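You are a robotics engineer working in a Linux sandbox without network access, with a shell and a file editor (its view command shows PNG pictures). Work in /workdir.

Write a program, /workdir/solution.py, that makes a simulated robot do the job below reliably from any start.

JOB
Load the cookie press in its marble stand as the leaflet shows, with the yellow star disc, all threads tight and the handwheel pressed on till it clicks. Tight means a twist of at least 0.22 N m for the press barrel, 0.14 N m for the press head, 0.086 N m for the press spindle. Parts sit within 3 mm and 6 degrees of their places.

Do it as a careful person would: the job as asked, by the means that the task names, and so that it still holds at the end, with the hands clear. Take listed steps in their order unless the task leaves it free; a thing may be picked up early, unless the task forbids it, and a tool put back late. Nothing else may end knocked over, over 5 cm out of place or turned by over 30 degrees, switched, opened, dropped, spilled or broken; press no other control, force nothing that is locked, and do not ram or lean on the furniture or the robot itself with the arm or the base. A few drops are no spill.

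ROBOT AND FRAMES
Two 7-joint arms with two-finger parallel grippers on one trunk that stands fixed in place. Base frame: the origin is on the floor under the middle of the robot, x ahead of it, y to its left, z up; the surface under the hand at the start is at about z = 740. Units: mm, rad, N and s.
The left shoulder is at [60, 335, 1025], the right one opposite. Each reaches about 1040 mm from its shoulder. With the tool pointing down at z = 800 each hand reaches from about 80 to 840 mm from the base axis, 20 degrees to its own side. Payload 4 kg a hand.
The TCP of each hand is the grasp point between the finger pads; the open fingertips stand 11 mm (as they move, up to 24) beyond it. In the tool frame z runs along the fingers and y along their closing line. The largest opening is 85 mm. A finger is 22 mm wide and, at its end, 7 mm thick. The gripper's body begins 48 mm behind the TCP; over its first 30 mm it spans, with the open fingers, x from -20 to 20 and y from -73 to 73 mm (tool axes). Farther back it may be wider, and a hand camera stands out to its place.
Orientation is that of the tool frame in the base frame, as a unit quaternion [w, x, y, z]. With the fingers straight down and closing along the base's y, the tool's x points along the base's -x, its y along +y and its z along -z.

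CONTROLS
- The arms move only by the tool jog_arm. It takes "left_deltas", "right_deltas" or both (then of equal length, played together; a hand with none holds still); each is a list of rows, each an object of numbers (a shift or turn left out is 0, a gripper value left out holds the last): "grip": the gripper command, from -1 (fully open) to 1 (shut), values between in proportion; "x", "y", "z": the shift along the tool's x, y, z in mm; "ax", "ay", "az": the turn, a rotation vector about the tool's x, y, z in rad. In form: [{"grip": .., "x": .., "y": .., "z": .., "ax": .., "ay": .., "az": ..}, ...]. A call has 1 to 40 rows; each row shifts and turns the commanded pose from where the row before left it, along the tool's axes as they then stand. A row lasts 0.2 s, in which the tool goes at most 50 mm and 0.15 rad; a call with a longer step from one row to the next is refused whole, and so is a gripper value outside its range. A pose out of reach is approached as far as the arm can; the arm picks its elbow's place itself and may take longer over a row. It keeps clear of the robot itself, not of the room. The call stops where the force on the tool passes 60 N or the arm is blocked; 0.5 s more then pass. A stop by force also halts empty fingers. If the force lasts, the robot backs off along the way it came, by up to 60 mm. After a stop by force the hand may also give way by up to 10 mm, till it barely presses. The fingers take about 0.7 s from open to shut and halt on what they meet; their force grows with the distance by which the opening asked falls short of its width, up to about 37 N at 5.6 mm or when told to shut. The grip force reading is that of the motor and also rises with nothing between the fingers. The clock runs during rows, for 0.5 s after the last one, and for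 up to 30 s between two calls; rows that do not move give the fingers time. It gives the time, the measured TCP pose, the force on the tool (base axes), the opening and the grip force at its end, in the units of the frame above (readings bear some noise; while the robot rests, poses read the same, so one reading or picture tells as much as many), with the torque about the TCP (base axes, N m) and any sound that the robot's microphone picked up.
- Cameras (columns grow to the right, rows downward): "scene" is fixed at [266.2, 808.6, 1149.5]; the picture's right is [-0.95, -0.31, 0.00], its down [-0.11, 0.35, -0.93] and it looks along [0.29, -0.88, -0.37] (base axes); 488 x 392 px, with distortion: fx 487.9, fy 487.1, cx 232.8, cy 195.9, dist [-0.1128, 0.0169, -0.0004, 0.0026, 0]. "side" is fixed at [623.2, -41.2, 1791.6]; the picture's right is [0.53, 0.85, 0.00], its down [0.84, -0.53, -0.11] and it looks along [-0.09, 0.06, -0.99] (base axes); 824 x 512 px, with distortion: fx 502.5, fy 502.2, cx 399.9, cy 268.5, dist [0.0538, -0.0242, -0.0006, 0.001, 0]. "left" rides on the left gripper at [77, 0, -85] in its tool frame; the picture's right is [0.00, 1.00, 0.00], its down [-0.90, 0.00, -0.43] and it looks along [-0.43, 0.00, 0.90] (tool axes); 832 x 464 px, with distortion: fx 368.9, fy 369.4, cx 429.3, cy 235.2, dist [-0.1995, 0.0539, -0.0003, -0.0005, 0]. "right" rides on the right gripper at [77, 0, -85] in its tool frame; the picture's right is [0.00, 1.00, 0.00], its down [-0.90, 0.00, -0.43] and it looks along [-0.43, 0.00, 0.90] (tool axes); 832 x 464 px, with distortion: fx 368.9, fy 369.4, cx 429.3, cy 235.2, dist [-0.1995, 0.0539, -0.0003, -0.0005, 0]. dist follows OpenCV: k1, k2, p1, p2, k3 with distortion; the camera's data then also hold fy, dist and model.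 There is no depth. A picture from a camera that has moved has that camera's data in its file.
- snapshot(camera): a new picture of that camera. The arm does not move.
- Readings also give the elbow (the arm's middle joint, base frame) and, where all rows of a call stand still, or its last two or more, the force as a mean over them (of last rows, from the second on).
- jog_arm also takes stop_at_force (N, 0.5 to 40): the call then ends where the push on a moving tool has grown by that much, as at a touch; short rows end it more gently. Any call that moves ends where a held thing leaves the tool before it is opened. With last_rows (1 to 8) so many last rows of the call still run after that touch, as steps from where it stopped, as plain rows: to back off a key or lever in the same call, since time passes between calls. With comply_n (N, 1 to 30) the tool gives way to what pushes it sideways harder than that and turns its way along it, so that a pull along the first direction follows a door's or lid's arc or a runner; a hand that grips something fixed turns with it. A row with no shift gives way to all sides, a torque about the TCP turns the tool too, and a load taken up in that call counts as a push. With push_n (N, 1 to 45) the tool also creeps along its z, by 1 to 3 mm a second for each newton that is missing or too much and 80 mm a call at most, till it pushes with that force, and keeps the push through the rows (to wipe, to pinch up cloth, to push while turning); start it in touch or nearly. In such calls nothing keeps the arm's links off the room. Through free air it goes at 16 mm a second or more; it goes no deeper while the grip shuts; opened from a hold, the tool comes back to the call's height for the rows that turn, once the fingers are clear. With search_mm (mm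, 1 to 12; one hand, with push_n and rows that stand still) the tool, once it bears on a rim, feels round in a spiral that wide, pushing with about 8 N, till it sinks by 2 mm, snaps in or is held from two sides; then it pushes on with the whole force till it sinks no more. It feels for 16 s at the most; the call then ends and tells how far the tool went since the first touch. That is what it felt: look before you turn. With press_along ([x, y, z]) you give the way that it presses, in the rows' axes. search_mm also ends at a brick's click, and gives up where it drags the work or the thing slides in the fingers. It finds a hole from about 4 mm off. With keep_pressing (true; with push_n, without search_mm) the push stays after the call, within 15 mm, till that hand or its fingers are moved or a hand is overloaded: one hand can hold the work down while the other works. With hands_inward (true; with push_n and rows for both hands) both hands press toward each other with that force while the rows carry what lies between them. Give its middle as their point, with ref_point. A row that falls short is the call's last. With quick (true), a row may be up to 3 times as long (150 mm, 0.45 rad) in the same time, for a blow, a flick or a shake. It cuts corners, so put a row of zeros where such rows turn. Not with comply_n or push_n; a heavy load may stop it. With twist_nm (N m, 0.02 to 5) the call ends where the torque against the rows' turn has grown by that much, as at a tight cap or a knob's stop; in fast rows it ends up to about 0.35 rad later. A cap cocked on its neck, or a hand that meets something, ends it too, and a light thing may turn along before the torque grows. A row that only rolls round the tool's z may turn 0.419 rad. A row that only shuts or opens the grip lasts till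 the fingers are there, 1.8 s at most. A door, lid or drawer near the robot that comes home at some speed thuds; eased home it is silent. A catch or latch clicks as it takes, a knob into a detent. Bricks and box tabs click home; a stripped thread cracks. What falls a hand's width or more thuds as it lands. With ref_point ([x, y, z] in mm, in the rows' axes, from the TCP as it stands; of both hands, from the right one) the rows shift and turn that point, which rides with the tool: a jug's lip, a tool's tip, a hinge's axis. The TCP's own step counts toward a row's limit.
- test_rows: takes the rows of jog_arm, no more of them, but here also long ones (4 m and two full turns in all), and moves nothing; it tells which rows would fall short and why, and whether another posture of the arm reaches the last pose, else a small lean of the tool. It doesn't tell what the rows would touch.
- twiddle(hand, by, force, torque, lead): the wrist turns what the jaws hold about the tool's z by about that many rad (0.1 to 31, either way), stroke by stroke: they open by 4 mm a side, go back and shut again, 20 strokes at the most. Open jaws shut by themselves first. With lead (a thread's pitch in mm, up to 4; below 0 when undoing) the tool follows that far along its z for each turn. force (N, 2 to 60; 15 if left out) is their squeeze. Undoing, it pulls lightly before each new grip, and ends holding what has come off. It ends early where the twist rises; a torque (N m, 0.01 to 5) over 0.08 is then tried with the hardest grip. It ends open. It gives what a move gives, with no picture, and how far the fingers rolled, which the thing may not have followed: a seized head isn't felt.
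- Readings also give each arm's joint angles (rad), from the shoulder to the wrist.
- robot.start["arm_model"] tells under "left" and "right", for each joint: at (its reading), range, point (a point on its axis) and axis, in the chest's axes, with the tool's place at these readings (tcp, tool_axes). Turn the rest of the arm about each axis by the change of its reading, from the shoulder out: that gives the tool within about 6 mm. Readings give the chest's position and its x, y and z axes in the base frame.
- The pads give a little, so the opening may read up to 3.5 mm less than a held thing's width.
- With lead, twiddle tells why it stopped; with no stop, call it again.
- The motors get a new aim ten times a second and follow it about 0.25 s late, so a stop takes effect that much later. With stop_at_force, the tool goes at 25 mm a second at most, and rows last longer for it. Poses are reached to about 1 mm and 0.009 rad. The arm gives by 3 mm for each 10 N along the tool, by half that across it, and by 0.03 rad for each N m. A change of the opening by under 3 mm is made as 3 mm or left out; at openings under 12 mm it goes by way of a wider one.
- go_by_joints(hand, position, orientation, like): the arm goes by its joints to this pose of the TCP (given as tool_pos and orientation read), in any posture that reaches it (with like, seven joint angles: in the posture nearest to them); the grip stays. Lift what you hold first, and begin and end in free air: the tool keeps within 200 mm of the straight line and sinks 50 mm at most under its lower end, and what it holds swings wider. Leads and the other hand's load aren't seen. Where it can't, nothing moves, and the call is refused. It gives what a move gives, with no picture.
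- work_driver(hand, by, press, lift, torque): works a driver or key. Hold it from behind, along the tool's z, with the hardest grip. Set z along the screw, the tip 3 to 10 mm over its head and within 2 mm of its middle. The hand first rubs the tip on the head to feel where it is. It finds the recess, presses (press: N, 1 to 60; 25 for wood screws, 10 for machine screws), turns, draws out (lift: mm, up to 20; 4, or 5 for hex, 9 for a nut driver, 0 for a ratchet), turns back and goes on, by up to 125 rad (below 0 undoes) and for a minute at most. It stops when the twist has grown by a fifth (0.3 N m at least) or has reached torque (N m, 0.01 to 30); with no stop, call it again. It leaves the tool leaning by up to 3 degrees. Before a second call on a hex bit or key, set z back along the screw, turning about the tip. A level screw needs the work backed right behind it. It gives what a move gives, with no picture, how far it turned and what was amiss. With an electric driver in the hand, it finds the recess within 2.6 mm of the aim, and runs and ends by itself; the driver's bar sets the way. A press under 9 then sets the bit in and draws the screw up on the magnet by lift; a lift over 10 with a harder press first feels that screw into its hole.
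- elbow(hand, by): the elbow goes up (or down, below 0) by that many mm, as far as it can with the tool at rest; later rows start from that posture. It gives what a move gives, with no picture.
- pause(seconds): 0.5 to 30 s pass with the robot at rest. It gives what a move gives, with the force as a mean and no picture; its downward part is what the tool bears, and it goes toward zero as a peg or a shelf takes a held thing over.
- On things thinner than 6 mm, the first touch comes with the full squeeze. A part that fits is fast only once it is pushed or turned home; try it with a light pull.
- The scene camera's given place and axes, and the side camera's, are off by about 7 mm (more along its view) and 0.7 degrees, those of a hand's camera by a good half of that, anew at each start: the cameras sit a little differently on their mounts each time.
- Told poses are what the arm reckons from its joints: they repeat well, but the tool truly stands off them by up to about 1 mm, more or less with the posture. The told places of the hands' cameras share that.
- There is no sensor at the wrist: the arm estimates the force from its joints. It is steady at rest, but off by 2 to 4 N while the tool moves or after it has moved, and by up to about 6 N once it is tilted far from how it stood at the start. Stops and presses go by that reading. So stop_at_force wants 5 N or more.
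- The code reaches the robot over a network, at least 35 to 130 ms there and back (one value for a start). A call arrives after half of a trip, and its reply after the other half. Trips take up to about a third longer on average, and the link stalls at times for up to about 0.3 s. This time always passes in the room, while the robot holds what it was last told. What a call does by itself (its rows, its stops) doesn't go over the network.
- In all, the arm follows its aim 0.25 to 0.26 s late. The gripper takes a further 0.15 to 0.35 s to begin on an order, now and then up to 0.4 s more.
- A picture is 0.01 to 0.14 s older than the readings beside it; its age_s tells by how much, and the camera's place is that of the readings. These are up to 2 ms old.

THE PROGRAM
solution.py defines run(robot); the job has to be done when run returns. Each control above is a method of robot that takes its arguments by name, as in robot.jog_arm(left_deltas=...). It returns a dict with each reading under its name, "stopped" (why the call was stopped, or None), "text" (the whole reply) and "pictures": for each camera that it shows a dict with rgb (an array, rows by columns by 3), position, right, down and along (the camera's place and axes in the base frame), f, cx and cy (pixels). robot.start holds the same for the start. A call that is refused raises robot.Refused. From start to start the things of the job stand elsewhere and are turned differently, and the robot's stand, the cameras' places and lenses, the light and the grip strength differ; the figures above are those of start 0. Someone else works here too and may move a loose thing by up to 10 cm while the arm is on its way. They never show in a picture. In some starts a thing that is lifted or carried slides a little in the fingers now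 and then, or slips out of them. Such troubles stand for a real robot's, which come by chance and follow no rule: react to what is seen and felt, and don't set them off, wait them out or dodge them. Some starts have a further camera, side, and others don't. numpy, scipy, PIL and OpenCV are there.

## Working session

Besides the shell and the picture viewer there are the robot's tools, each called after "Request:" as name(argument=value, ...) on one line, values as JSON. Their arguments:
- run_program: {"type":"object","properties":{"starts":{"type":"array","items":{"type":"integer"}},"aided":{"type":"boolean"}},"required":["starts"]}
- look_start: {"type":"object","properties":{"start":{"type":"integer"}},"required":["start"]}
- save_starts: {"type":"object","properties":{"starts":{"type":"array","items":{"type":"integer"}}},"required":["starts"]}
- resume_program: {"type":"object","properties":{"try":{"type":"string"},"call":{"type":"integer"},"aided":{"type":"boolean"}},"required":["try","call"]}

Start 0 reads:
time: 0.0
left_tool_pos: [486.7, 241.1, 1049.4]
left_orientation: [0.0, 0.0, 1.0, 0.0]
left_wrist_force: [0.0, 0.0, 0.0]
left_moment: [0.0, 0.0, 0.0]
left_opening: 85.0
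left_finger_force: 0.0
left_joint angles: [-0.063, 0.339, -0.377, 1.463, 0.126, 1.365, 2.82]
left_elbow: [197.0, 345.0, 1422.0]
right_tool_pos: [414.9, -197.7, 1083.2]
right_orientation: [-0.001, 0.001, 1.0, 0.0]
right_wrist_force: [0.0, 0.0, 0.0]
right_moment: [0.0, 0.0, 0.0]
right_opening: 85.0
right_finger_force: 0.1
right_joint angles: [-0.515, 0.386, -1.246, 1.532, 0.365, 1.489, 2.4]
right_elbow: [188.9, -414.1, 1417.0]
chest position: [0.1, -0.2, 1024.9]
chest axes: [[1.0, 0.0004, 0.0], [-0.0004, 1.0, 0.0], [0.0, 0.0, 1.0]]
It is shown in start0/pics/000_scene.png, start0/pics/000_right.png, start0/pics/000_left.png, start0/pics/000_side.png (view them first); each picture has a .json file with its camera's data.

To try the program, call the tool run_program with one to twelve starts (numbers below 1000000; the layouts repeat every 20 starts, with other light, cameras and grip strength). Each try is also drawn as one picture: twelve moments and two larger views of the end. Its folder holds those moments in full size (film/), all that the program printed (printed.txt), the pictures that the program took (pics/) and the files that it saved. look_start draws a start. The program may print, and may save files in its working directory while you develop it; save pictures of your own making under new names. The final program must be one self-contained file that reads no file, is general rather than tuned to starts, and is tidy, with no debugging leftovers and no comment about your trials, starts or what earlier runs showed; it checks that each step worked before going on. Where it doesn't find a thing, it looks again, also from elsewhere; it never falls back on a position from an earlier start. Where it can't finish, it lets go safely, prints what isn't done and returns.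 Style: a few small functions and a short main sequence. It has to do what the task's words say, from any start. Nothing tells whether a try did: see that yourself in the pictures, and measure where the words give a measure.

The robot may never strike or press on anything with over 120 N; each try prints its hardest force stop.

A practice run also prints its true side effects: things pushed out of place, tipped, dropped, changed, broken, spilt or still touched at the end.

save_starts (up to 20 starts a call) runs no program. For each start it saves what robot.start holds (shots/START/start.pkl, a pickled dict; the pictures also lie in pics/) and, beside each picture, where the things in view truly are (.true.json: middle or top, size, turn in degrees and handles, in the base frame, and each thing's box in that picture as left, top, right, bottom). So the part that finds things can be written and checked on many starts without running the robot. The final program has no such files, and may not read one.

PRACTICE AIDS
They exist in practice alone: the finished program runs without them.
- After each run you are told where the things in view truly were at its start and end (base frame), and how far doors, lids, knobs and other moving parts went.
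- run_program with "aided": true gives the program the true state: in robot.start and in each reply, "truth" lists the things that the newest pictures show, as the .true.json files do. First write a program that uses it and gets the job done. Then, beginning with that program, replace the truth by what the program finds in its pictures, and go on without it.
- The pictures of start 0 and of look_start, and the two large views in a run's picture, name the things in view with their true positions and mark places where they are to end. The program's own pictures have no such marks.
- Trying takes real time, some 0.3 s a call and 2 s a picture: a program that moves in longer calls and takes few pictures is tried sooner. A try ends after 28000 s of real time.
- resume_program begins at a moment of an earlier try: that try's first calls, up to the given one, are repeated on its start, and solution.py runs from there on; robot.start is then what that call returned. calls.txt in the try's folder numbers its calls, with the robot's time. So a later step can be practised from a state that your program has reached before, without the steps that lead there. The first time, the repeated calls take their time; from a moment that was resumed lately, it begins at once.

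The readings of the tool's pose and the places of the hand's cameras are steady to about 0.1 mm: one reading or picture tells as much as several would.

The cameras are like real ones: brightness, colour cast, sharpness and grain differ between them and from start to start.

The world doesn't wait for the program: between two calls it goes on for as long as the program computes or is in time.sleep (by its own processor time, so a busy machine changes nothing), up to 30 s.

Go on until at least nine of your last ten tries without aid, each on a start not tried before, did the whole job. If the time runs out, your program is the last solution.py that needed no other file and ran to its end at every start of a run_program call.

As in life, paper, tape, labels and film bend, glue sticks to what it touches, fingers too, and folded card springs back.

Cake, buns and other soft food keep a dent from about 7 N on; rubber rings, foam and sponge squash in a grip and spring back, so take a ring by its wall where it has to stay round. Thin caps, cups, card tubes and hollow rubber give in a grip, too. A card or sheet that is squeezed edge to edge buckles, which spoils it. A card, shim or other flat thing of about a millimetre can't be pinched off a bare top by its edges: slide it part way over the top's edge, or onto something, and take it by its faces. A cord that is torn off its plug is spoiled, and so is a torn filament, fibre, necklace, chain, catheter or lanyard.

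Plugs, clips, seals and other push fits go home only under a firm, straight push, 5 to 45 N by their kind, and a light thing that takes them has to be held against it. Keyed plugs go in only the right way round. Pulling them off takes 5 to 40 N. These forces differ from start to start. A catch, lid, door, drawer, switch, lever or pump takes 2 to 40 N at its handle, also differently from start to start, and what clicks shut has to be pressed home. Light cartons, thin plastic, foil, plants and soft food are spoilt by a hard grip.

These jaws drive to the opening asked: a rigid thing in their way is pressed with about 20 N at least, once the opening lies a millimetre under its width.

```bash
cd /workdir; ls -laR . | head -50; cat start0/pics/*.json; nproc; python3 -c "import cv2, numpy, scipy; print(cv2.__version__, numpy.__version__, scipy.__version__)"
```

```text
.:
total 16
drwxr-xr-x  4 agent agent 4096 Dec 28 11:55 .
drwxr-xr-x 22 root  root  4096 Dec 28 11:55 ..
drwxr-xr-x  2 agent agent 4096 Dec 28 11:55 pics
drwxr-xr-x  3 agent agent 4096 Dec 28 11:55 start0

./pics:
total 8
drwxr-xr-x 2 agent agent 4096 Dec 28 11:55 .
drwxr-xr-x 4 agent agent 4096 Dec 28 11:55 ..

./start0:
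total 12
drwxr-xr-x 3 agent agent 4096 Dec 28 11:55 .
drwxr-xr-x 4 agent agent 4096 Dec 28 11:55 ..
drwxr-xr-x 2 agent agent 4096 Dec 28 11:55 pics

./start0/pics:
total 1932
drwxr-xr-x 2 agent agent   4096 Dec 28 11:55 .
drwxr-xr-x 3 agent agent   4096 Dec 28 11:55 ..
-rw-r--r-- 1 agent agent    271 Jan  1  1970 000_left.json
-rw-r--r-- 1 agent agent 537093 Jan  1  1970 000_left.png
-rw-r--r-- 1 agent agent    276 Jan  1  1970 000_right.json
-rw-r--r-- 1 agent agent 469259 Jan  1  1970 000_right.png
-rw-r--r-- 1 agent agent    274 Jan  1  1970 000_scene.json
-rw-r--r-- 1 agent agent 298639 Jan  1  1970 000_scene.png
-rw-r--r-- 1 agent agent    270 Jan  1  1970 000_side.json
-rw-r--r-- 1 agent agent 640181 Jan  1  1970 000_side.png
{"position": [410.8, 241.5, 1133.1], "right": [0.0002, 1.0, 0.0001], "down": [0.9031, -0.0002, 0.4296], "along": [0.4296, -0.0, -0.9031], "f": 368.9, "cx": 429.3, "cy": 235.2, "fy": 369.4, "dist": [-0.1995, 0.0539, -0.0003, -0.0005, 0], "model": "radial", "age_s": 0.085}{"position": [337.3, -198.3, 1168.3], "right": [0.0021, 1.0, -0.0004], "down": [0.9038, -0.0017, 0.4279], "along": [0.4279, -0.0013, -0.9038], "f": 368.9, "cx": 429.3, "cy": 235.2, "fy": 369.4, "dist": [-0.1995, 0.0539, -0.0003, -0.0005, 0], "model": "radial", "age_s": 0.096}{"position": [266.2, 808.6, 1149.5], "right": [-0.9499, -0.3125, 0.0], "down": [-0.1149, 0.3491, -0.93], "along": [0.2906, -0.8834, -0.3675], "f": 487.9, "cx": 232.8, "cy": 195.9, "fy": 487.1, "dist": [-0.1128, 0.0169, -0.0004, 0.0026, 0], "model": "radial", "age_s": 0.089}{"position": [623.2, -41.2, 1791.6], "right": [0.5329, 0.8461, 0.0], "down": [0.8415, -0.53, -0.1052], "along": [-0.089, 0.0561, -0.9945], "f": 502.5, "cx": 399.9, "cy": 268.5, "fy": 502.2, "dist": [0.0538, -0.0242, -0.0006, 0.001, 0], "model":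 "radial", "age_s": 0.102}2
4.12.0 2.3.5 1.16.1
```

View /workdir/start0/pics/000_scene.png

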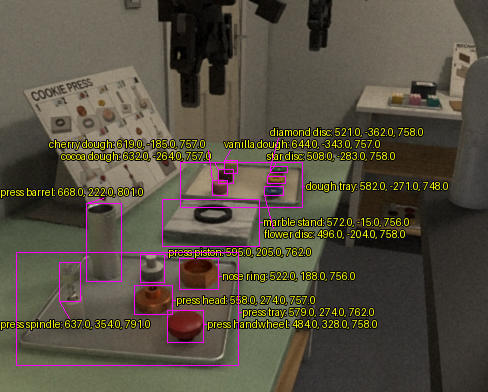

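View /workdir/start0/pics/000_right.png

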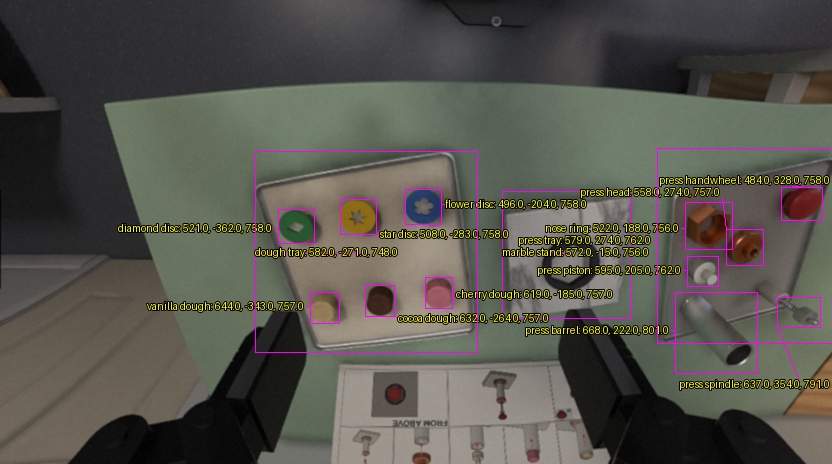

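View /workdir/start0/pics/000_left.png

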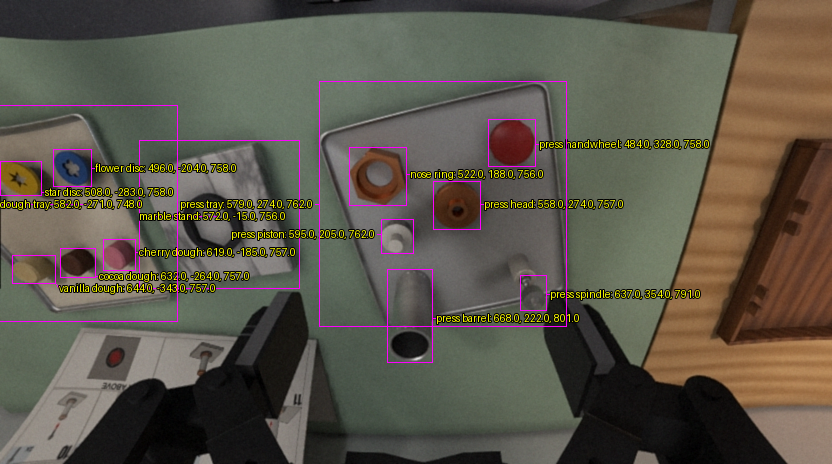

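View /workdir/start0/pics/000_side.png

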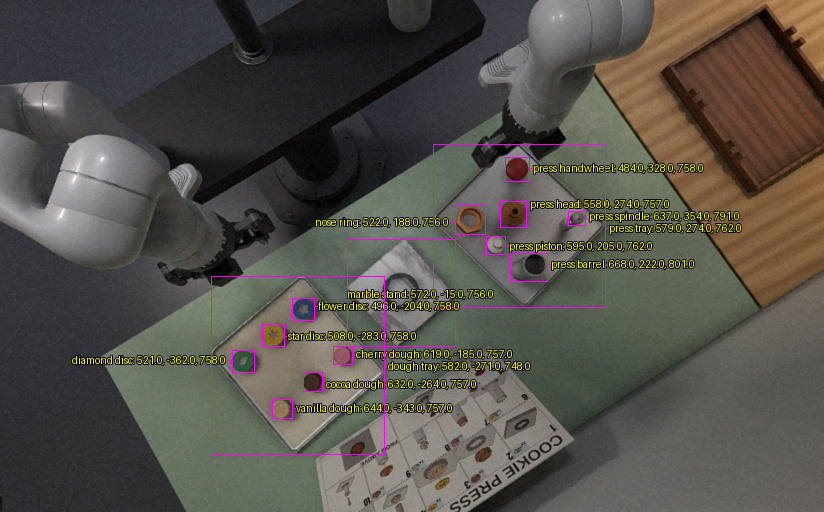

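Request:
save_starts(starts=[0,1,2,3,4,5,6,7,8,9,10,11,12,13,14,15,16,17,18,19])

```text
shots/0: start.pkl, pics/000_scene.true.json, pics/000_right.true.json, pics/000_left.true.json, pics/000_side.true.json
shots/1: start.pkl, pics/000_scene.true.json, pics/000_right.true.json, pics/000_left.true.json, pics/000_side.true.json
shots/2: start.pkl, pics/000_scene.true.json, pics/000_right.true.json, pics/000_left.true.json, pics/000_side.true.json
shots/3: start.pkl, pics/000_scene.true.json, pics/000_right.true.json, pics/000_left.true.json, pics/000_side.true.json
shots/4: start.pkl, pics/000_scene.true.json, pics/000_right.true.json, pics/000_left.true.json, pics/000_side.true.json
shots/5: start.pkl, pics/000_scene.true.json, pics/000_right.true.json, pics/000_left.true.json, pics/000_side.true.json
shots/6: start.pkl, pics/000_scene.true.json, pics/000_right.true.json, pics/000_left.true.json, pics/000_side.true.json
shots/7: start.pkl, pics/000_scene.true.json, pics/000_right.true.json, pics/000_left.true.json, pics/000_side.true.json
shots/8: start.pkl, pics/000_scene.true.json, pics/000_right.true.json, pics/000_left.true.json, pics/000_side.true.json
shots/9: start.pkl, pics/000_scene.true.json, pics/000_right.true.json, pics/000_left.true.json, pics/000_side.true.json
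shots/10: start.pkl, pics/000_scene.true.json, pics/000_right.true.json, pics/000_left.true.json, pics/000_side.true.json
shots/11: start.pkl, pics/000_scene.true.json, pics/000_right.true.json, pics/000_left.true.json, pics/000_side.true.json
shots/12: start.pkl, pics/000_scene.true.json, pics/000_right.true.json, pics/000_left.true.json, pics/000_side.true.json
shots/13: start.pkl, pics/000_scene.true.json, pics/000_right.true.json, pics/000_left.true.json, pics/000_side.true.json
shots/14: start.pkl, pics/000_scene.true.json, pics/000_right.true.json, pics/000_left.true.json, pics/000_side.true.json
shots/15: start.pkl, pics/000_scene.true.json, pics/000_right.true.json, pics/000_left.true.json, pics/000_side.true.json
shots/16: start.pkl, pics/000_scene.true.json, pics/000_right.true.json, pics/000_left.true.json, pics/000_side.true.json
shots/17: start.pkl, pics/000_scene.true.json, pics/000_right.true.json, pics/000_left.true.json, pics/000_side.true.json
shots/18: start.pkl, pics/000_scene.true.json, pics/000_right.true.json, pics/000_left.true.json, pics/000_side.true.json
shots/19: start.pkl, pics/000_scene.true.json, pics/000_right.true.json, pics/000_left.true.json, pics/000_side.true.json
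```

```bash
cd /workdir; ls -R shots/0; cat shots/0/pics/000_side.true.json; python3 -c "
import pickle
d=pickle.load(open('shots/0/start.pkl','rb'))
for k,v in d.items():
    if k=='pictures':
        for c,p in v.items(): print(c,{a:(b if a!='rgb' else b.shape) for a,b in p.items()})
    else: print(k,repr(v))
"
```

```text
shots/0:
pics
start.pkl

shots/0/pics:
000_left.json
000_left.png
000_left.true.json
000_right.json
000_right.png
000_right.true.json
000_scene.json
000_scene.png
000_scene.true.json
000_side.json
000_side.png
000_side.true.json
{"time_s": 0.0, "things": [{"name": "marble stand", "centre": [572.0, -15.0, 756.0], "size": [160.0, 160.0, 32.0], "yaw": 98.0, "tilt": 0, "foot_top_z": [740.0, 772.0], "box": [347, 239, 455, 346]}, {"name": "nose ring", "centre": [522.0, 188.0, 756.0], "size": [53.0, 61.0, 24.0], "yaw": -77.0, "tilt": 0, "foot_top_z": [744.0, 768.0], "box": [455, 205, 485, 234]}, {"name": "star disc", "centre": [508.0, -283.0, 758.0], "size": [44.0, 44.0, 4.0], "yaw": -81.0, "tilt": 0, "foot_top_z": [756.0, 760.0], "box": [262, 324, 284, 346]}, {"name": "cocoa dough", "centre": [632.0, -264.0, 757.0], "size": [36.0, 36.0, 26.0], "yaw": -81.0, "tilt": 0, "foot_top_z": [744.0, 770.0], "box": [303, 372, 322, 391]}, {"name": "vanilla dough", "centre": [644.0, -343.0, 757.0], "size": [36.0, 36.0, 26.0], "yaw": -81.0, "tilt": 0, "foot_top_z": [744.0, 770.0], "box": [272, 399, 292, 418]}, {"name": "cherry dough", "centre": [619.0, -185.0, 757.0], "size": [36.0, 36.0, 26.0], "yaw": -81.0, "tilt": 0, "foot_top_z": [744.0, 770.0], "box": [333, 346, 352, 364]}, {"name": "press piston", "centre": [595.0, 205.0, 762.0], "size": [37.0, 37.0, 36.0], "yaw": -77.0, "tilt": 0, "foot_top_z": [744.0, 780.0], "box": [486, 236, 505, 254]}, {"name": "press barrel",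 "centre": [668.0, 222.0, 801.0], "size": [45.0, 45.0, 115.0], "yaw": -77.0, "tilt": 0, "foot_top_z": [744.0, 859.0], "box": [510, 253, 547, 281]}, {"name": "press head", "centre": [558.0, 274.0, 757.0], "size": [54.0, 54.0, 26.0], "yaw": -77.0, "tilt": 0, "foot_top_z": [744.0, 770.0], "box": [500, 201, 526, 227]}, {"name": "press spindle", "centre": [637.0, 354.0, 791.0], "size": [24.0, 24.0, 94.0], "yaw": -77.0, "tilt": 0, "foot_top_z": [744.0, 838.0], "box": [568, 211, 585, 225]}, {"name": "press handwheel", "centre": [484.0, 328.0, 758.0], "size": [46.0, 46.0, 29.0], "yaw": -77.0, "tilt": 0, "foot_top_z": [744.0, 773.0], "box": [505, 157, 529, 181]}, {"name": "press tray", "centre": [579.0, 274.0, 762.0], "size": [250.0, 270.0, 44.0], "yaw": -77.0, "tilt": 0, "foot_top_z": [740.0, 784.0], "box": [433, 144, 605, 307]}, {"name": "flower disc", "centre": [496.0, -204.0, 758.0], "size": [44.0, 44.0, 4.0], "yaw": -81.0, "tilt": 0, "foot_top_z": [756.0, 760.0], "box": [292, 298, 314, 320]}, {"name": "diamond disc", "centre": [521.0, -362.0, 758.0], "size": [44.0, 44.0, 4.0], "yaw": -81.0, "tilt": 0, "foot_top_z": [756.0, 760.0], "box": [232, 350, 254, 372]}, {"name": "dough tray", "centre": [582.0, -271.0, 748.0], "size": [250.0, 270.0, 16.0], "yaw": -81.0, "tilt": 0, "foot_top_z": [740.0, 756.0], "box": [211, 276, 384, 454]}]}stopped None
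text 'time: 0.0\nleft_tool_pos: [486.7, 241.1, 1049.4]\nleft_orientation: [0.0, 0.0, 1.0, 0.0]\nleft_wrist_force: [0.0, 0.0, 0.0]\nleft_moment: [0.0, 0.0, 0.0]\nleft_opening: 85.0\nleft_finger_force: 0.0\nleft_joint angles: [-0.063, 0.339, -0.377, 1.463, 0.126, 1.365, 2.82]\nleft_elbow: [197.0, 345.0, 1422.0]\nright_tool_pos: [414.9, -197.7, 1083.2]\nright_orientation: [-0.001, 0.001, 1.0, 0.0]\nright_wrist_force: [0.0, 0.0, 0.0]\nright_moment: [0.0, 0.0, 0.0]\nright_opening: 85.0\nright_finger_force: 0.1\nright_joint angles: [-0.515, 0.386, -1.246, 1.532, 0.365, 1.489, 2.4]\nright_elbow: [188.9, -414.1, 1417.0]\nchest position: [0.1, -0.2, 1024.9]\nchest axes: [[1.0, 0.0004, 0.0], [-0.0004, 1.0, 0.0], [0.0, 0.0, 1.0]]'
time 0.0
left_tool_pos [486.7, 241.1, 1049.4]
left_orientation [0.0, 0.0, 1.0, 0.0]
left_wrist_force [0.0, 0.0, 0.0]
left_moment [0.0, 0.0, 0.0]
left_opening 85.0
left_finger_force 0.0
left_joint angles [-0.063, 0.339, -0.377, 1.463, 0.126, 1.365, 2.82]
left_elbow [197.0, 345.0, 1422.0]
right_tool_pos [414.9, -197.7, 1083.2]
right_orientation [-0.001, 0.001, 1.0, 0.0]
right_wrist_force [0.0, 0.0, 0.0]
right_moment [0.0, 0.0, 0.0]
right_opening 85.0
right_finger_force 0.1
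right_joint angles [-0.515, 0.386, -1.246, 1.532, 0.365, 1.489, 2.4]
right_elbow [188.9, -414.1, 1417.0]
chest position [0.1, -0.2, 1024.9]
chest axes [[1.0, 0.0004, 0.0], [-0.0004, 1.0, 0.0], [0.0, 0.0, 1.0]]
scene {'position': array([ 266.2,  808.6, 1149.5]), 'right': array([-0.9499, -0.3125,  0.    ]), 'down': array([-0.1149,  0.3491, -0.93  ]), 'along': array([ 0.2906, -0.8834, -0.3675]), 'f': 487.9, 'cx': 232.8, 'cy': 195.9, 'fy': 487.1, 'dist': array([-0.1128,  0.0169, -0.0004,  0.0026,  0.    ]), 'model': 'radial', 'age_s': 0.089, 'rgb': (392, 488, 3)}
right {'position': array([ 337.3, -198.3, 1168.3]), 'right': array([ 2.1e-03,  1.0e+00, -4.0e-04]), 'down': array([ 0.9038, -0.0017,  0.4279]), 'along': array([ 0.4279, -0.0013, -0.9038]), 'f': 368.9, 'cx': 429.3, 'cy': 235.2, 'fy': 369.4, 'dist': array([-0.1995,  0.0539, -0.0003, -0.0005,  0.    ]), 'model': 'radial', 'age_s': 0.096, 'rgb': (464, 832, 3)}
left {'position': array([ 410.8,  241.5, 1133.1]), 'right': array([2.e-04, 1.e+00, 1.e-04]), 'down': array([ 9.031e-01, -2.000e-04,  4.296e-01]), 'along': array([ 0.4296, -0.    , -0.9031]), 'f': 368.9, 'cx': 429.3, 'cy': 235.2, 'fy': 369.4, 'dist': array([-0.1995,  0.0539, -0.0003, -0.0005,  0.    ]), 'model': 'radial', 'age_s': 0.085, 'rgb': (464, 832, 3)}
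side {'position': array([ 623.2,  -41.2, 1791.6]), 'right': array([0.5329, 0.8461, 0.    ]), 'down': array([ 0.8415, -0.53  , -0.1052]), 'along': array([-0.089 ,  0.0561, -0.9945]), 'f': 502.5, 'cx': 399.9, 'cy': 268.5, 'fy': 502.2, 'dist': array([ 0.0538, -0.0242, -0.0006,  0.001 ,  0.    ]), 'model': 'radial', 'age_s': 0.102, 'rgb': (512, 824, 3)}
arm_model {'left': {'at': [-0.06266, 0.33894, -0.37717, 1.46189, 0.12549, 1.3652, 2.82045], 'range': [[-3.05433, 3.05433], [-2.19911, 2.19911], [-3.05433, 3.05433], [0.03491, 2.53073], [-3.05433, 3.05433], [-2.04204, 2.04204], [-3.05433, 3.05433]], 'point': [[60.0, 330.0, -128.4], [59.7, 335.4, 0.0], [129.1, 346.1, 198.4], [197.1, 344.4, 397.6], [388.8, 274.1, 355.7], [487.2, 241.2, 334.0], [487.0, 241.1, 166.5]], 'axis': [[0.0, 0.0, -1.0], [-0.0627, 0.998, 0.0], [0.3319, 0.0208, 0.9431], [0.2884, 0.9496, -0.1225], [0.9289, -0.3086, -0.2048], [0.3152, 0.949, 0.0], [-0.0007, 0.0002, -1.0]], 'slides': [False, False, False, False, False, False, False], 'tcp': [486.9, 241.1, 24.5], 'tool_axes': [[-1.0, -0.0004, 0.0007], [-0.0004, 1.0, 0.0002], [-0.0007, 0.0002, -1.0]]}, 'right': {'at': [-0.51522, 0.38659, -1.24686, 1.53205, 0.3653, 1.48859, 2.40018], 'range': [[-3.05433, 3.05433], [-2.19911, 2.19911], [-3.05433, 3.05433], [0.03491, 2.53073], [-3.05433, 3.05433], [-2.04204, 2.04204], [-3.05433, 3.05433]], 'point': [[60.0, -330.0, -128.4], [57.4, -334.7, 0.0], [123.2, -379.3, 194.9], [188.4, -413.8, 392.0], [337.8, -269.2, 376.8], [415.7, -197.9, 367.9], [415.1, -197.8, 200.4]], 'axis': [[0.0, 0.0, 1.0], [0.4927, 0.8702, 0.0], [-0.3281, 0.1857, -0.9262], [-0.6073, 0.7095, 0.3574], [-0.7357, -0.6721, 0.084], [-0.6743, 0.7384, 0.0015], [0.0024, 0.0002, 1.0]], 'slides': [False, False, False, False, False, False, False], 'tcp': [414.8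, -197.9, 58.4], 'tool_axes': [[-1.0, 0.0013, 0.0024], [0.0013, 1.0, -0.0002], [-0.0024, -0.0002, -1.0]]}}
```

```bash
cd /workdir; python3 -c "
import json,glob,pickle
for s in range(20):
    d=pickle.load(open(f'shots/{s}/start.pkl','rb'))
    T={}
    for f in glob.glob(f'shots/{s}/pics/*.true.json'):
        for t in json.load(open(f))['things']: T[t['name']]=t
    print('==',s,d['left_tool_pos'],d['right_tool_pos'],d['chest position'],{c:(p['rgb'].shape[:2],p['f']) for c,p in d['pictures'].items()})
    for n in sorted(T): print('   ',n,T[n]['centre'],T[n]['size'],T[n]['yaw'],T[n]['foot_top_z'])
" | head -150
mkdir -p tmp; python3 -c "
import cv2,numpy as np
for cam in ['scene','left','right','side']:
  for k in range(2):
    ims=[cv2.resize(cv2.imread(f'shots/{s}/pics/000_{cam}.png'),(640,380)) for s in range(k*10,k*10+10)]
    ims+= [ims[0]*0]*2
    cv2.imwrite(f'tmp/m_{cam}{k}.png',np.vstack([np.hstack(ims[i*3:i*3+3]) for i in range(4)]))
"
```

```text
== 0 [486.7, 241.1, 1049.4] [414.9, -197.7, 1083.2] [0.1, -0.2, 1024.9] {'scene': ((392, 488), 487.9), 'right': ((464, 832), 368.9), 'left': ((464, 832), 368.9), 'side': ((512, 824), 502.5)}
    cherry dough [619.0, -185.0, 757.0] [36.0, 36.0, 26.0] -81.0 [744.0, 770.0]
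    cocoa dough [632.0, -264.0, 757.0] [36.0, 36.0, 26.0] -81.0 [744.0, 770.0]
    diamond disc [521.0, -362.0, 758.0] [44.0, 44.0, 4.0] -81.0 [756.0, 760.0]
    dough tray [582.0, -271.0, 748.0] [250.0, 270.0, 16.0] -81.0 [740.0, 756.0]
    flower disc [496.0, -204.0, 758.0] [44.0, 44.0, 4.0] -81.0 [756.0, 760.0]
    marble stand [572.0, -15.0, 756.0] [160.0, 160.0, 32.0] 98.0 [740.0, 772.0]
    nose ring [522.0, 188.0, 756.0] [53.0, 61.0, 24.0] -77.0 [744.0, 768.0]
    press barrel [668.0, 222.0, 801.0] [45.0, 45.0, 115.0] -77.0 [744.0, 859.0]
    press handwheel [484.0, 328.0, 758.0] [46.0, 46.0, 29.0] -77.0 [744.0, 773.0]
    press head [558.0, 274.0, 757.0] [54.0, 54.0, 26.0] -77.0 [744.0, 770.0]
    press piston [595.0, 205.0, 762.0] [37.0, 37.0, 36.0] -77.0 [744.0, 780.0]
    press spindle [637.0, 354.0, 791.0] [24.0, 24.0, 94.0] -77.0 [744.0, 838.0]
    press tray [579.0, 274.0, 762.0] [250.0, 270.0, 44.0] -77.0 [740.0, 784.0]
    star disc [508.0, -283.0, 758.0] [44.0, 44.0, 4.0] -81.0 [756.0, 760.0]
    vanilla dough [644.0, -343.0, 757.0] [36.0, 36.0, 26.0] -81.0 [744.0, 770.0]
== 1 [516.6, 167.5, 1026.3] [509.6, -189.8, 1039.5] [0.1, -0.1, 1024.7] {'scene': ((392, 488), 428.7), 'right': ((464, 832), 368.9), 'left': ((464, 832), 368.9), 'side': ((512, 824), 515.5)}
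    cherry dough [691.0, -229.0, 757.0] [36.0, 36.0, 26.0] -88.0 [744.0, 770.0]
    cocoa dough [694.0, -309.0, 757.0] [36.0, 36.0, 26.0] -88.0 [744.0, 770.0]
    diamond disc [571.0, -393.0, 758.0] [44.0, 44.0, 4.0] -88.0 [756.0, 760.0]
    dough tray [644.0, -310.0, 748.0] [250.0, 270.0, 16.0] -88.0 [740.0, 756.0]
    flower disc [566.0, -233.0, 758.0] [44.0, 44.0, 4.0] -88.0 [756.0, 760.0]
    marble stand [714.0, -53.0, 756.0] [160.0, 160.0, 32.0] -78.0 [740.0, 772.0]
    nose ring [626.0, 122.0, 756.0] [53.0, 61.0, 24.0] -84.0 [744.0, 768.0]
    press barrel [775.0, 137.0, 801.0] [45.0, 45.0, 115.0] -84.0 [744.0, 859.0]
    press handwheel [607.0, 266.0, 758.0] [46.0, 46.0, 29.0] -84.0 [744.0, 773.0]
    press head [674.0, 202.0, 757.0] [54.0, 54.0, 26.0] -84.0 [744.0, 770.0]
    press piston [701.0, 129.0, 762.0] [37.0, 37.0, 36.0] -84.0 [744.0, 780.0]
    press spindle [762.0, 271.0, 791.0] [24.0, 24.0, 94.0] -84.0 [744.0, 838.0]
    press tray [694.0, 199.0, 762.0] [250.0, 270.0, 44.0] -84.0 [740.0, 784.0]
    star disc [569.0, -313.0, 758.0] [44.0, 44.0, 4.0] -88.0 [756.0, 760.0]
    vanilla dough [696.0, -389.0, 757.0] [36.0, 36.0, 26.0] -88.0 [744.0, 770.0]
== 2 [433.8, 152.3, 1088.9] [507.0, -193.9, 990.5] [0.2, -0.1, 1024.6] {'scene': ((392, 488), 459.0), 'right': ((464, 832), 368.9), 'left': ((464, 832), 368.9), 'side': ((512, 824), 703.5)}
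    cherry dough [665.0, -204.0, 757.0] [36.0, 36.0, 26.0] -90.0 [744.0, 770.0]
    cocoa dough [665.0, -284.0, 757.0] [36.0, 36.0, 26.0] -90.0 [744.0, 770.0]
    diamond disc [540.0, -364.0, 758.0] [44.0, 44.0, 4.0] -90.0 [756.0, 760.0]
    dough tray [615.0, -284.0, 748.0] [250.0, 270.0, 16.0] -90.0 [740.0, 756.0]
    flower disc [540.0, -204.0, 758.0] [44.0, 44.0, 4.0] -90.0 [756.0, 760.0]
    leaflet [869.0, -23.0, 873.0] [420.0, 193.0, 265.0] -92.0 [740.0, 1005.0]
    marble stand [608.0, -20.0, 756.0] [160.0, 160.0, 32.0] -2.0 [740.0, 772.0]
    nose ring [515.0, 189.0, 756.0] [53.0, 61.0, 24.0] -69.0 [744.0, 768.0]
    press barrel [655.0, 242.0, 801.0] [45.0, 45.0, 115.0] -69.0 [744.0, 859.0]
    press handwheel [459.0, 322.0, 758.0] [46.0, 46.0, 29.0] -69.0 [744.0, 773.0]
    press head [540.0, 278.0, 757.0] [54.0, 54.0, 26.0] -69.0 [744.0, 770.0]
    press piston [585.0, 215.0, 762.0] [37.0, 37.0, 36.0] -69.0 [744.0, 780.0]
    press spindle [607.0, 368.0, 791.0] [24.0, 24.0, 94.0] -69.0 [744.0, 838.0]
    press tray [560.0, 281.0, 762.0] [250.0, 270.0, 44.0] -69.0 [740.0, 784.0]
    star disc [540.0, -284.0, 758.0] [44.0, 44.0, 4.0] -90.0 [756.0, 760.0]
    vanilla dough [665.0, -364.0, 757.0] [36.0, 36.0, 26.0] -90.0 [744.0, 770.0]
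== 3 [412.0, 205.1, 1076.7] [437.0, -141.7, 1093.0] [-0.2, 0.0, 1025.0] {'scene': ((392, 488), 487.9), 'right': ((464, 832), 368.9), 'left': ((464, 832), 368.9), 'side': ((512, 824), 495.4)}
    cherry dough [567.0, -160.0, 757.0] [36.0, 36.0, 26.0] -83.0 [744.0, 770.0]
    cocoa dough [577.0, -239.0, 757.0] [36.0, 36.0, 26.0] -83.0 [744.0, 770.0]
    diamond disc [463.0, -334.0, 758.0] [44.0, 44.0, 4.0] -83.0 [756.0, 760.0]
    dough tray [527.0, -245.0, 748.0] [250.0, 270.0, 16.0] -83.0 [740.0, 756.0]
    flower disc [443.0, -175.0, 758.0] [44.0, 44.0, 4.0] -83.0 [756.0, 760.0]
    marble stand [598.0, 42.0, 756.0] [160.0, 160.0, 32.0] -102.0 [740.0, 772.0]
    nose ring [458.0, 252.0, 756.0] [53.0, 61.0, 24.0] -102.0 [744.0, 768.0]
    press barrel [605.0, 220.0, 801.0] [45.0, 45.0, 115.0] -102.0 [744.0, 859.0]
    press handwheel [484.0, 394.0, 758.0] [46.0, 46.0, 29.0] -102.0 [744.0, 773.0]
    press head [528.0, 313.0, 757.0] [54.0, 54.0, 26.0] -102.0 [744.0, 770.0]
    press piston [531.0, 236.0, 762.0] [37.0, 37.0, 36.0] -102.0 [744.0, 780.0]
    press spindle [633.0, 352.0, 791.0] [24.0, 24.0, 94.0] -102.0 [744.0, 838.0]
    press tray [546.0, 304.0, 762.0] [250.0, 270.0, 44.0] -102.0 [740.0, 784.0]
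    star disc [453.0, -255.0, 758.0] [44.0, 44.0, 4.0] -83.0 [756.0, 760.0]
    vanilla dough [587.0, -318.0, 757.0] [36.0, 36.0, 26.0] -83.0 [744.0, 770.0]
== 4 [495.6, 221.8, 1018.9] [429.9, -163.1, 1071.6] [-0.1, 0.1, 1024.7] {'scene': ((392, 488), 478.1), 'right': ((464, 832), 368.9), 'left': ((464, 832), 368.9), 'side': ((512, 824), 703.5)}
    cherry dough [627.0, -204.0, 757.0] [36.0, 36.0, 26.0] -80.0 [744.0, 770.0]
    cocoa dough [641.0, -283.0, 757.0] [36.0, 36.0, 26.0] -80.0 [744.0, 770.0]
    diamond disc [532.0, -384.0, 758.0] [44.0, 44.0, 4.0] -80.0 [756.0, 760.0]
    dough tray [592.0, -292.0, 748.0] [250.0, 270.0, 16.0] -80.0 [740.0, 756.0]
    flower disc [504.0, -226.0, 758.0] [44.0, 44.0, 4.0] -80.0 [756.0, 760.0]
    marble stand [507.0, -9.0, 756.0] [160.0, 160.0, 32.0] 103.0 [740.0, 772.0]
    nose ring [506.0, 169.0, 756.0] [53.0, 61.0, 24.0] -92.0 [744.0, 768.0]
    press barrel [655.0, 164.0, 801.0] [45.0, 45.0, 115.0] -92.0 [744.0, 859.0]
    press handwheel [506.0, 314.0, 758.0] [46.0, 46.0, 29.0] -92.0 [744.0, 773.0]
    press head [563.0, 242.0, 757.0] [54.0, 54.0, 26.0] -92.0 [744.0, 770.0]
    press piston [581.0, 167.0, 762.0] [37.0, 37.0, 36.0] -92.0 [744.0, 780.0]
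    press spindle [660.0, 299.0, 791.0] [24.0, 24.0, 94.0] -92.0 [744.0, 838.0]
    press tray [583.0, 236.0, 762.0] [250.0, 270.0, 44.0] -92.0 [740.0, 784.0]
    star disc [518.0, -305.0, 758.0] [44.0, 44.0, 4.0] -80.0 [756.0, 760.0]
    vanilla dough [655.0, -362.0, 757.0] [36.0, 36.0, 26.0] -80.0 [744.0, 770.0]
== 5 [495.6, 222.7, 985.5] [499.9, -212.8, 1029.9] [0.1, -0.1, 1024.8] {'scene': ((392, 488), 487.9), 'right': ((464, 832), 368.9), 'left': ((464, 832), 368.9), 'side': ((512, 824), 513.0)}
    cherry dough [628.0, -201.0, 757.0] [36.0, 36.0, 26.0] -88.0 [744.0, 770.0]
    cocoa dough [631.0, -281.0, 757.0] [36.0, 36.0, 26.0] -88.0 [744.0, 770.0]
    diamond disc [509.0, -365.0, 758.0] [44.0, 44.0, 4.0] -88.0 [756.0, 760.0]
    dough tray [581.0, -282.0, 748.0] [250.0, 270.0, 16.0] -88.0 [740.0, 756.0]
    flower disc [503.0, -205.0, 758.0] [44.0, 44.0, 4.0] -88.0 [756.0, 760.0]
    marble stand [581.0, -13.0, 756.0] [160.0, 160.0, 32.0] -77.0 [740.0, 772.0]
    nose ring [535.0, 172.0, 756.0] [53.0, 61.0, 24.0] -92.0 [744.0, 768.0]
    press barrel [685.0, 166.0, 801.0] [45.0, 45.0, 115.0] -92.0 [744.0, 859.0]
    press handwheel [535.0, 317.0, 758.0] [46.0, 46.0, 29.0] -92.0 [744.0, 773.0]
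    press head [592.0, 245.0, 757.0] [54.0, 54.0, 26.0] -92.0 [744.0, 770.0]
    press piston [610.0, 169.0, 762.0] [37.0, 37.0, 36.0] -92.0 [744.0, 780.0]
    press spindle [689.0, 301.0, 791.0] [24.0, 24.0, 94.0] -92.0 [744.0, 838.0]
    press tray [612.0, 239.0, 762.0] [250.0, 270.0, 44.0] -92.0 [740.0, 784.0]
    star disc [506.0, -285.0, 758.0] [44.0, 44.0, 4.0] -88.0 [756.0, 760.0]
    vanilla dough [633.0, -361.0, 757.0] [36.0, 36.0, 26.0] -88.0 [744.0, 770.0]
== 6 [538.0, 347.6, 996.3] [450.0, -94.7, 1089.3] [-0.1, 0.0, 1024.7] {'scene': ((392, 488), 455.8), 'right': ((464, 832), 368.9), 'left': ((464, 832), 368.9), 'side': ((512, 824), 517.0)}
    cherry dough [633.0, -125.0, 757.0] [36.0, 36.0, 26.0] -86.0 [744.0, 770.0]
    cocoa dough [638.0, -205.0, 757.0] [36.0, 36.0, 26.0] -86.0 [744.0, 770.0]
    diamond disc [518.0, -293.0, 758.0] [44.0, 44.0, 4.0] -86.0 [756.0, 760.0]
    dough tray [588.0, -208.0, 748.0] [250.0, 270.0, 16.0] -86.0 [740.0, 756.0]
    flower disc [508.0, -133.0, 758.0] [44.0, 44.0, 4.0] -86.0 [756.0, 760.0]
    marble stand [705.0, 44.0, 756.0] [160.0, 160.0, 32.0] 169.0 [740.0, 772.0]
    nose ring [549.0, 238.0, 756.0] [53.0, 61.0, 24.0] -82.0 [744.0, 768.0]
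    press barrel [698.0, 260.0, 801.0] [45.0, 45.0, 115.0] -82.0 [744.0, 859.0]
    press handwheel [524.0, 381.0, 758.0] [46.0, 46.0, 29.0] -82.0 [744.0, 773.0]
    press head [593.0, 320.0, 757.0] [54.0, 54.0, 26.0] -82.0 [744.0, 770.0]
    press piston [624.0, 249.0, 762.0] [37.0, 37.0, 36.0] -82.0 [744.0, 780.0]
    press spindle [679.0, 393.0, 791.0] [24.0, 24.0, 94.0] -82.0 [744.0, 838.0]
    press tray [614.0, 318.0, 762.0] [250.0, 270.0, 44.0] -82.0 [740.0, 784.0]
    star disc [513.0, -213.0, 758.0] [44.0, 44.0, 4.0] -86.0 [756.0, 760.0]
    vanilla dough [643.0, -284.0, 757.0] [36.0, 36.0, 26.0] -86.0 [744.0, 770.0]
== 7 [556.0, 293.0, 988.7] [496.8, -220.7, 1018.3] [-0.0, 0.1, 1024.8] {'scene': ((392, 488), 457.7), 'right': ((464, 832), 368.9), 'left': ((464, 832), 368.9), 'side': ((512, 824), 539.1)}
    cherry dough [689.0, -202.0, 757.0] [36.0, 36.0, 26.0] -86.0 [744.0, 770.0]
    cocoa dough [694.0, -282.0, 757.0] [36.0, 36.0, 26.0] -86.0 [744.0, 770.0]
    diamond disc [575.0, -370.0, 758.0] [44.0, 44.0, 4.0] -86.0 [756.0, 760.0]
    dough tray [644.0, -285.0, 748.0] [250.0, 270.0, 16.0] -86.0 [740.0, 756.0]
    flower disc [564.0, -210.0, 758.0] [44.0, 44.0, 4.0] -86.0 [756.0, 760.0]
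    marble stand [742.0, -2.0, 756.0] [160.0, 160.0, 32.0] -167.0 [740.0, 772.0]
    nose ring [584.0, 212.0, 756.0] [53.0, 61.0, 24.0] -96.0 [744.0, 768.0]
    press barrel [733.0, 196.0, 801.0] [45.0, 45.0, 115.0] -96.0 [744.0, 859.0]
    press handwheel [595.0, 357.0, 758.0] [46.0, 46.0, 29.0] -96.0 [744.0, 773.0]
    press head [647.0, 281.0, 757.0] [54.0, 54.0, 26.0] -96.0 [744.0, 770.0]
    press piston [658.0, 204.0, 762.0] [37.0, 37.0, 36.0] -96.0 [744.0, 780.0]
    press spindle [748.0, 330.0, 791.0] [24.0, 24.0, 94.0] -96.0 [744.0, 838.0]
    press tray [666.0, 274.0, 762.0] [250.0, 270.0, 44.0] -96.0 [740.0, 784.0]
    star disc [569.0, -290.0, 758.0] [44.0, 44.0, 4.0] -86.0 [756.0, 760.0]
    vanilla dough [699.0, -362.0, 757.0] [36.0, 36.0, 26.0] -86.0 [744.0, 770.0]
== 8 [491.8, 230.8, 1046.3] [446.5, -112.0, 1040.2] [-0.1, -0.0, 1024.7] {'scene': ((392, 488), 422.4), 'right': ((464, 832), 368.9), 'left': ((464, 832), 368.9), 'side': ((512, 824), 463.8)}
    cherry dough [563.0, -131.0, 757.0] [36.0, 36.0, 26.0] -80.0 [744.0, 770.0]
    cocoa dough [577.0, -210.0, 757.0] [36.0, 36.0, 26.0] -80.0 [744.0, 770.0]
    diamond disc [467.0, -310.0, 758.0] [44.0, 44.0, 4.0] -80.0 [756.0, 760.0]
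    dough tray [527.0, -219.0, 748.0] [250.0, 270.0, 16.0] -80.0 [740.0, 756.0]
    flower disc [440.0, -152.0, 758.0] [44.0, 44.0, 4.0] -80.0 [756.0, 760.0]
    marble stand [548.0, 44.0, 756.0] [160.0, 160.0, 32.0] -82.0 [740.0, 772.0]
    nose ring [517.0, 235.0, 756.0] [53.0, 61.0, 24.0] -76.0 [744.0, 768.0]
    press barrel [663.0, 270.0, 801.0] [45.0, 45.0, 115.0] -76.0 [744.0, 859.0]
    press handwheel [478.0, 374.0, 758.0] [46.0, 46.0, 29.0] -76.0 [744.0, 773.0]
    press head [553.0, 321.0, 757.0] [54.0, 54.0, 26.0] -76.0 [744.0, 770.0]
    press piston [590.0, 252.0, 762.0] [37.0, 37.0, 36.0] -76.0 [744.0, 780.0]
    press spindle [631.0, 401.0, 791.0] [24.0, 24.0, 94.0] -76.0 [744.0, 838.0]
    press tray [573.0, 320.0, 762.0] [250.0, 270.0, 44.0] -76.0 [740.0, 784.0]
    star disc [453.0, -231.0, 758.0] [44.0, 44.0, 4.0] -80.0 [756.0, 760.0]
    vanilla dough [590.0, -289.0, 757.0] [36.0, 36.0, 26.0] -80.0 [744.0, 770.0]
== 9 [511.1, 184.5, 1003.2] [488.0, -239.1, 993.0] [-0.0, 0.1, 1024.7] {'scene': ((392, 488), 487.9), 'right': ((464, 832), 368.9), 'left': ((464, 832), 368.9), 'side': ((512, 824), 703.5)}
    cherry dough [591.0, -233.0, 757.0] [36.0, 36.0, 26.0] -83.0 [744.0, 770.0]
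    cocoa dough [601.0, -312.0, 757.0] [36.0, 36.0, 26.0] -83.0 [744.0, 770.0]
    diamond disc [487.0, -407.0, 758.0] [44.0, 44.0, 4.0] -83.0 [756.0, 760.0]
    dough tray [551.0, -319.0, 748.0] [250.0, 270.0, 16.0] -83.0 [740.0, 756.0]Traceback (most recent call last):
  File "<string>", line 9, in <module>
    for n in sorted(T): print('   ',n,T[n]['centre'],T[n]['size'],T[n]['yaw'],T[n]['foot_top_z'])
                        ~~~~~^^^^^^^^^^^^^^^^^^^^^^^^^^^^^^^^^^^^^^^^^^^^^^^^^^^^^^^^^^^^^^^^^^^^
BrokenPipeError: [Errno 32] Broken pipe
```

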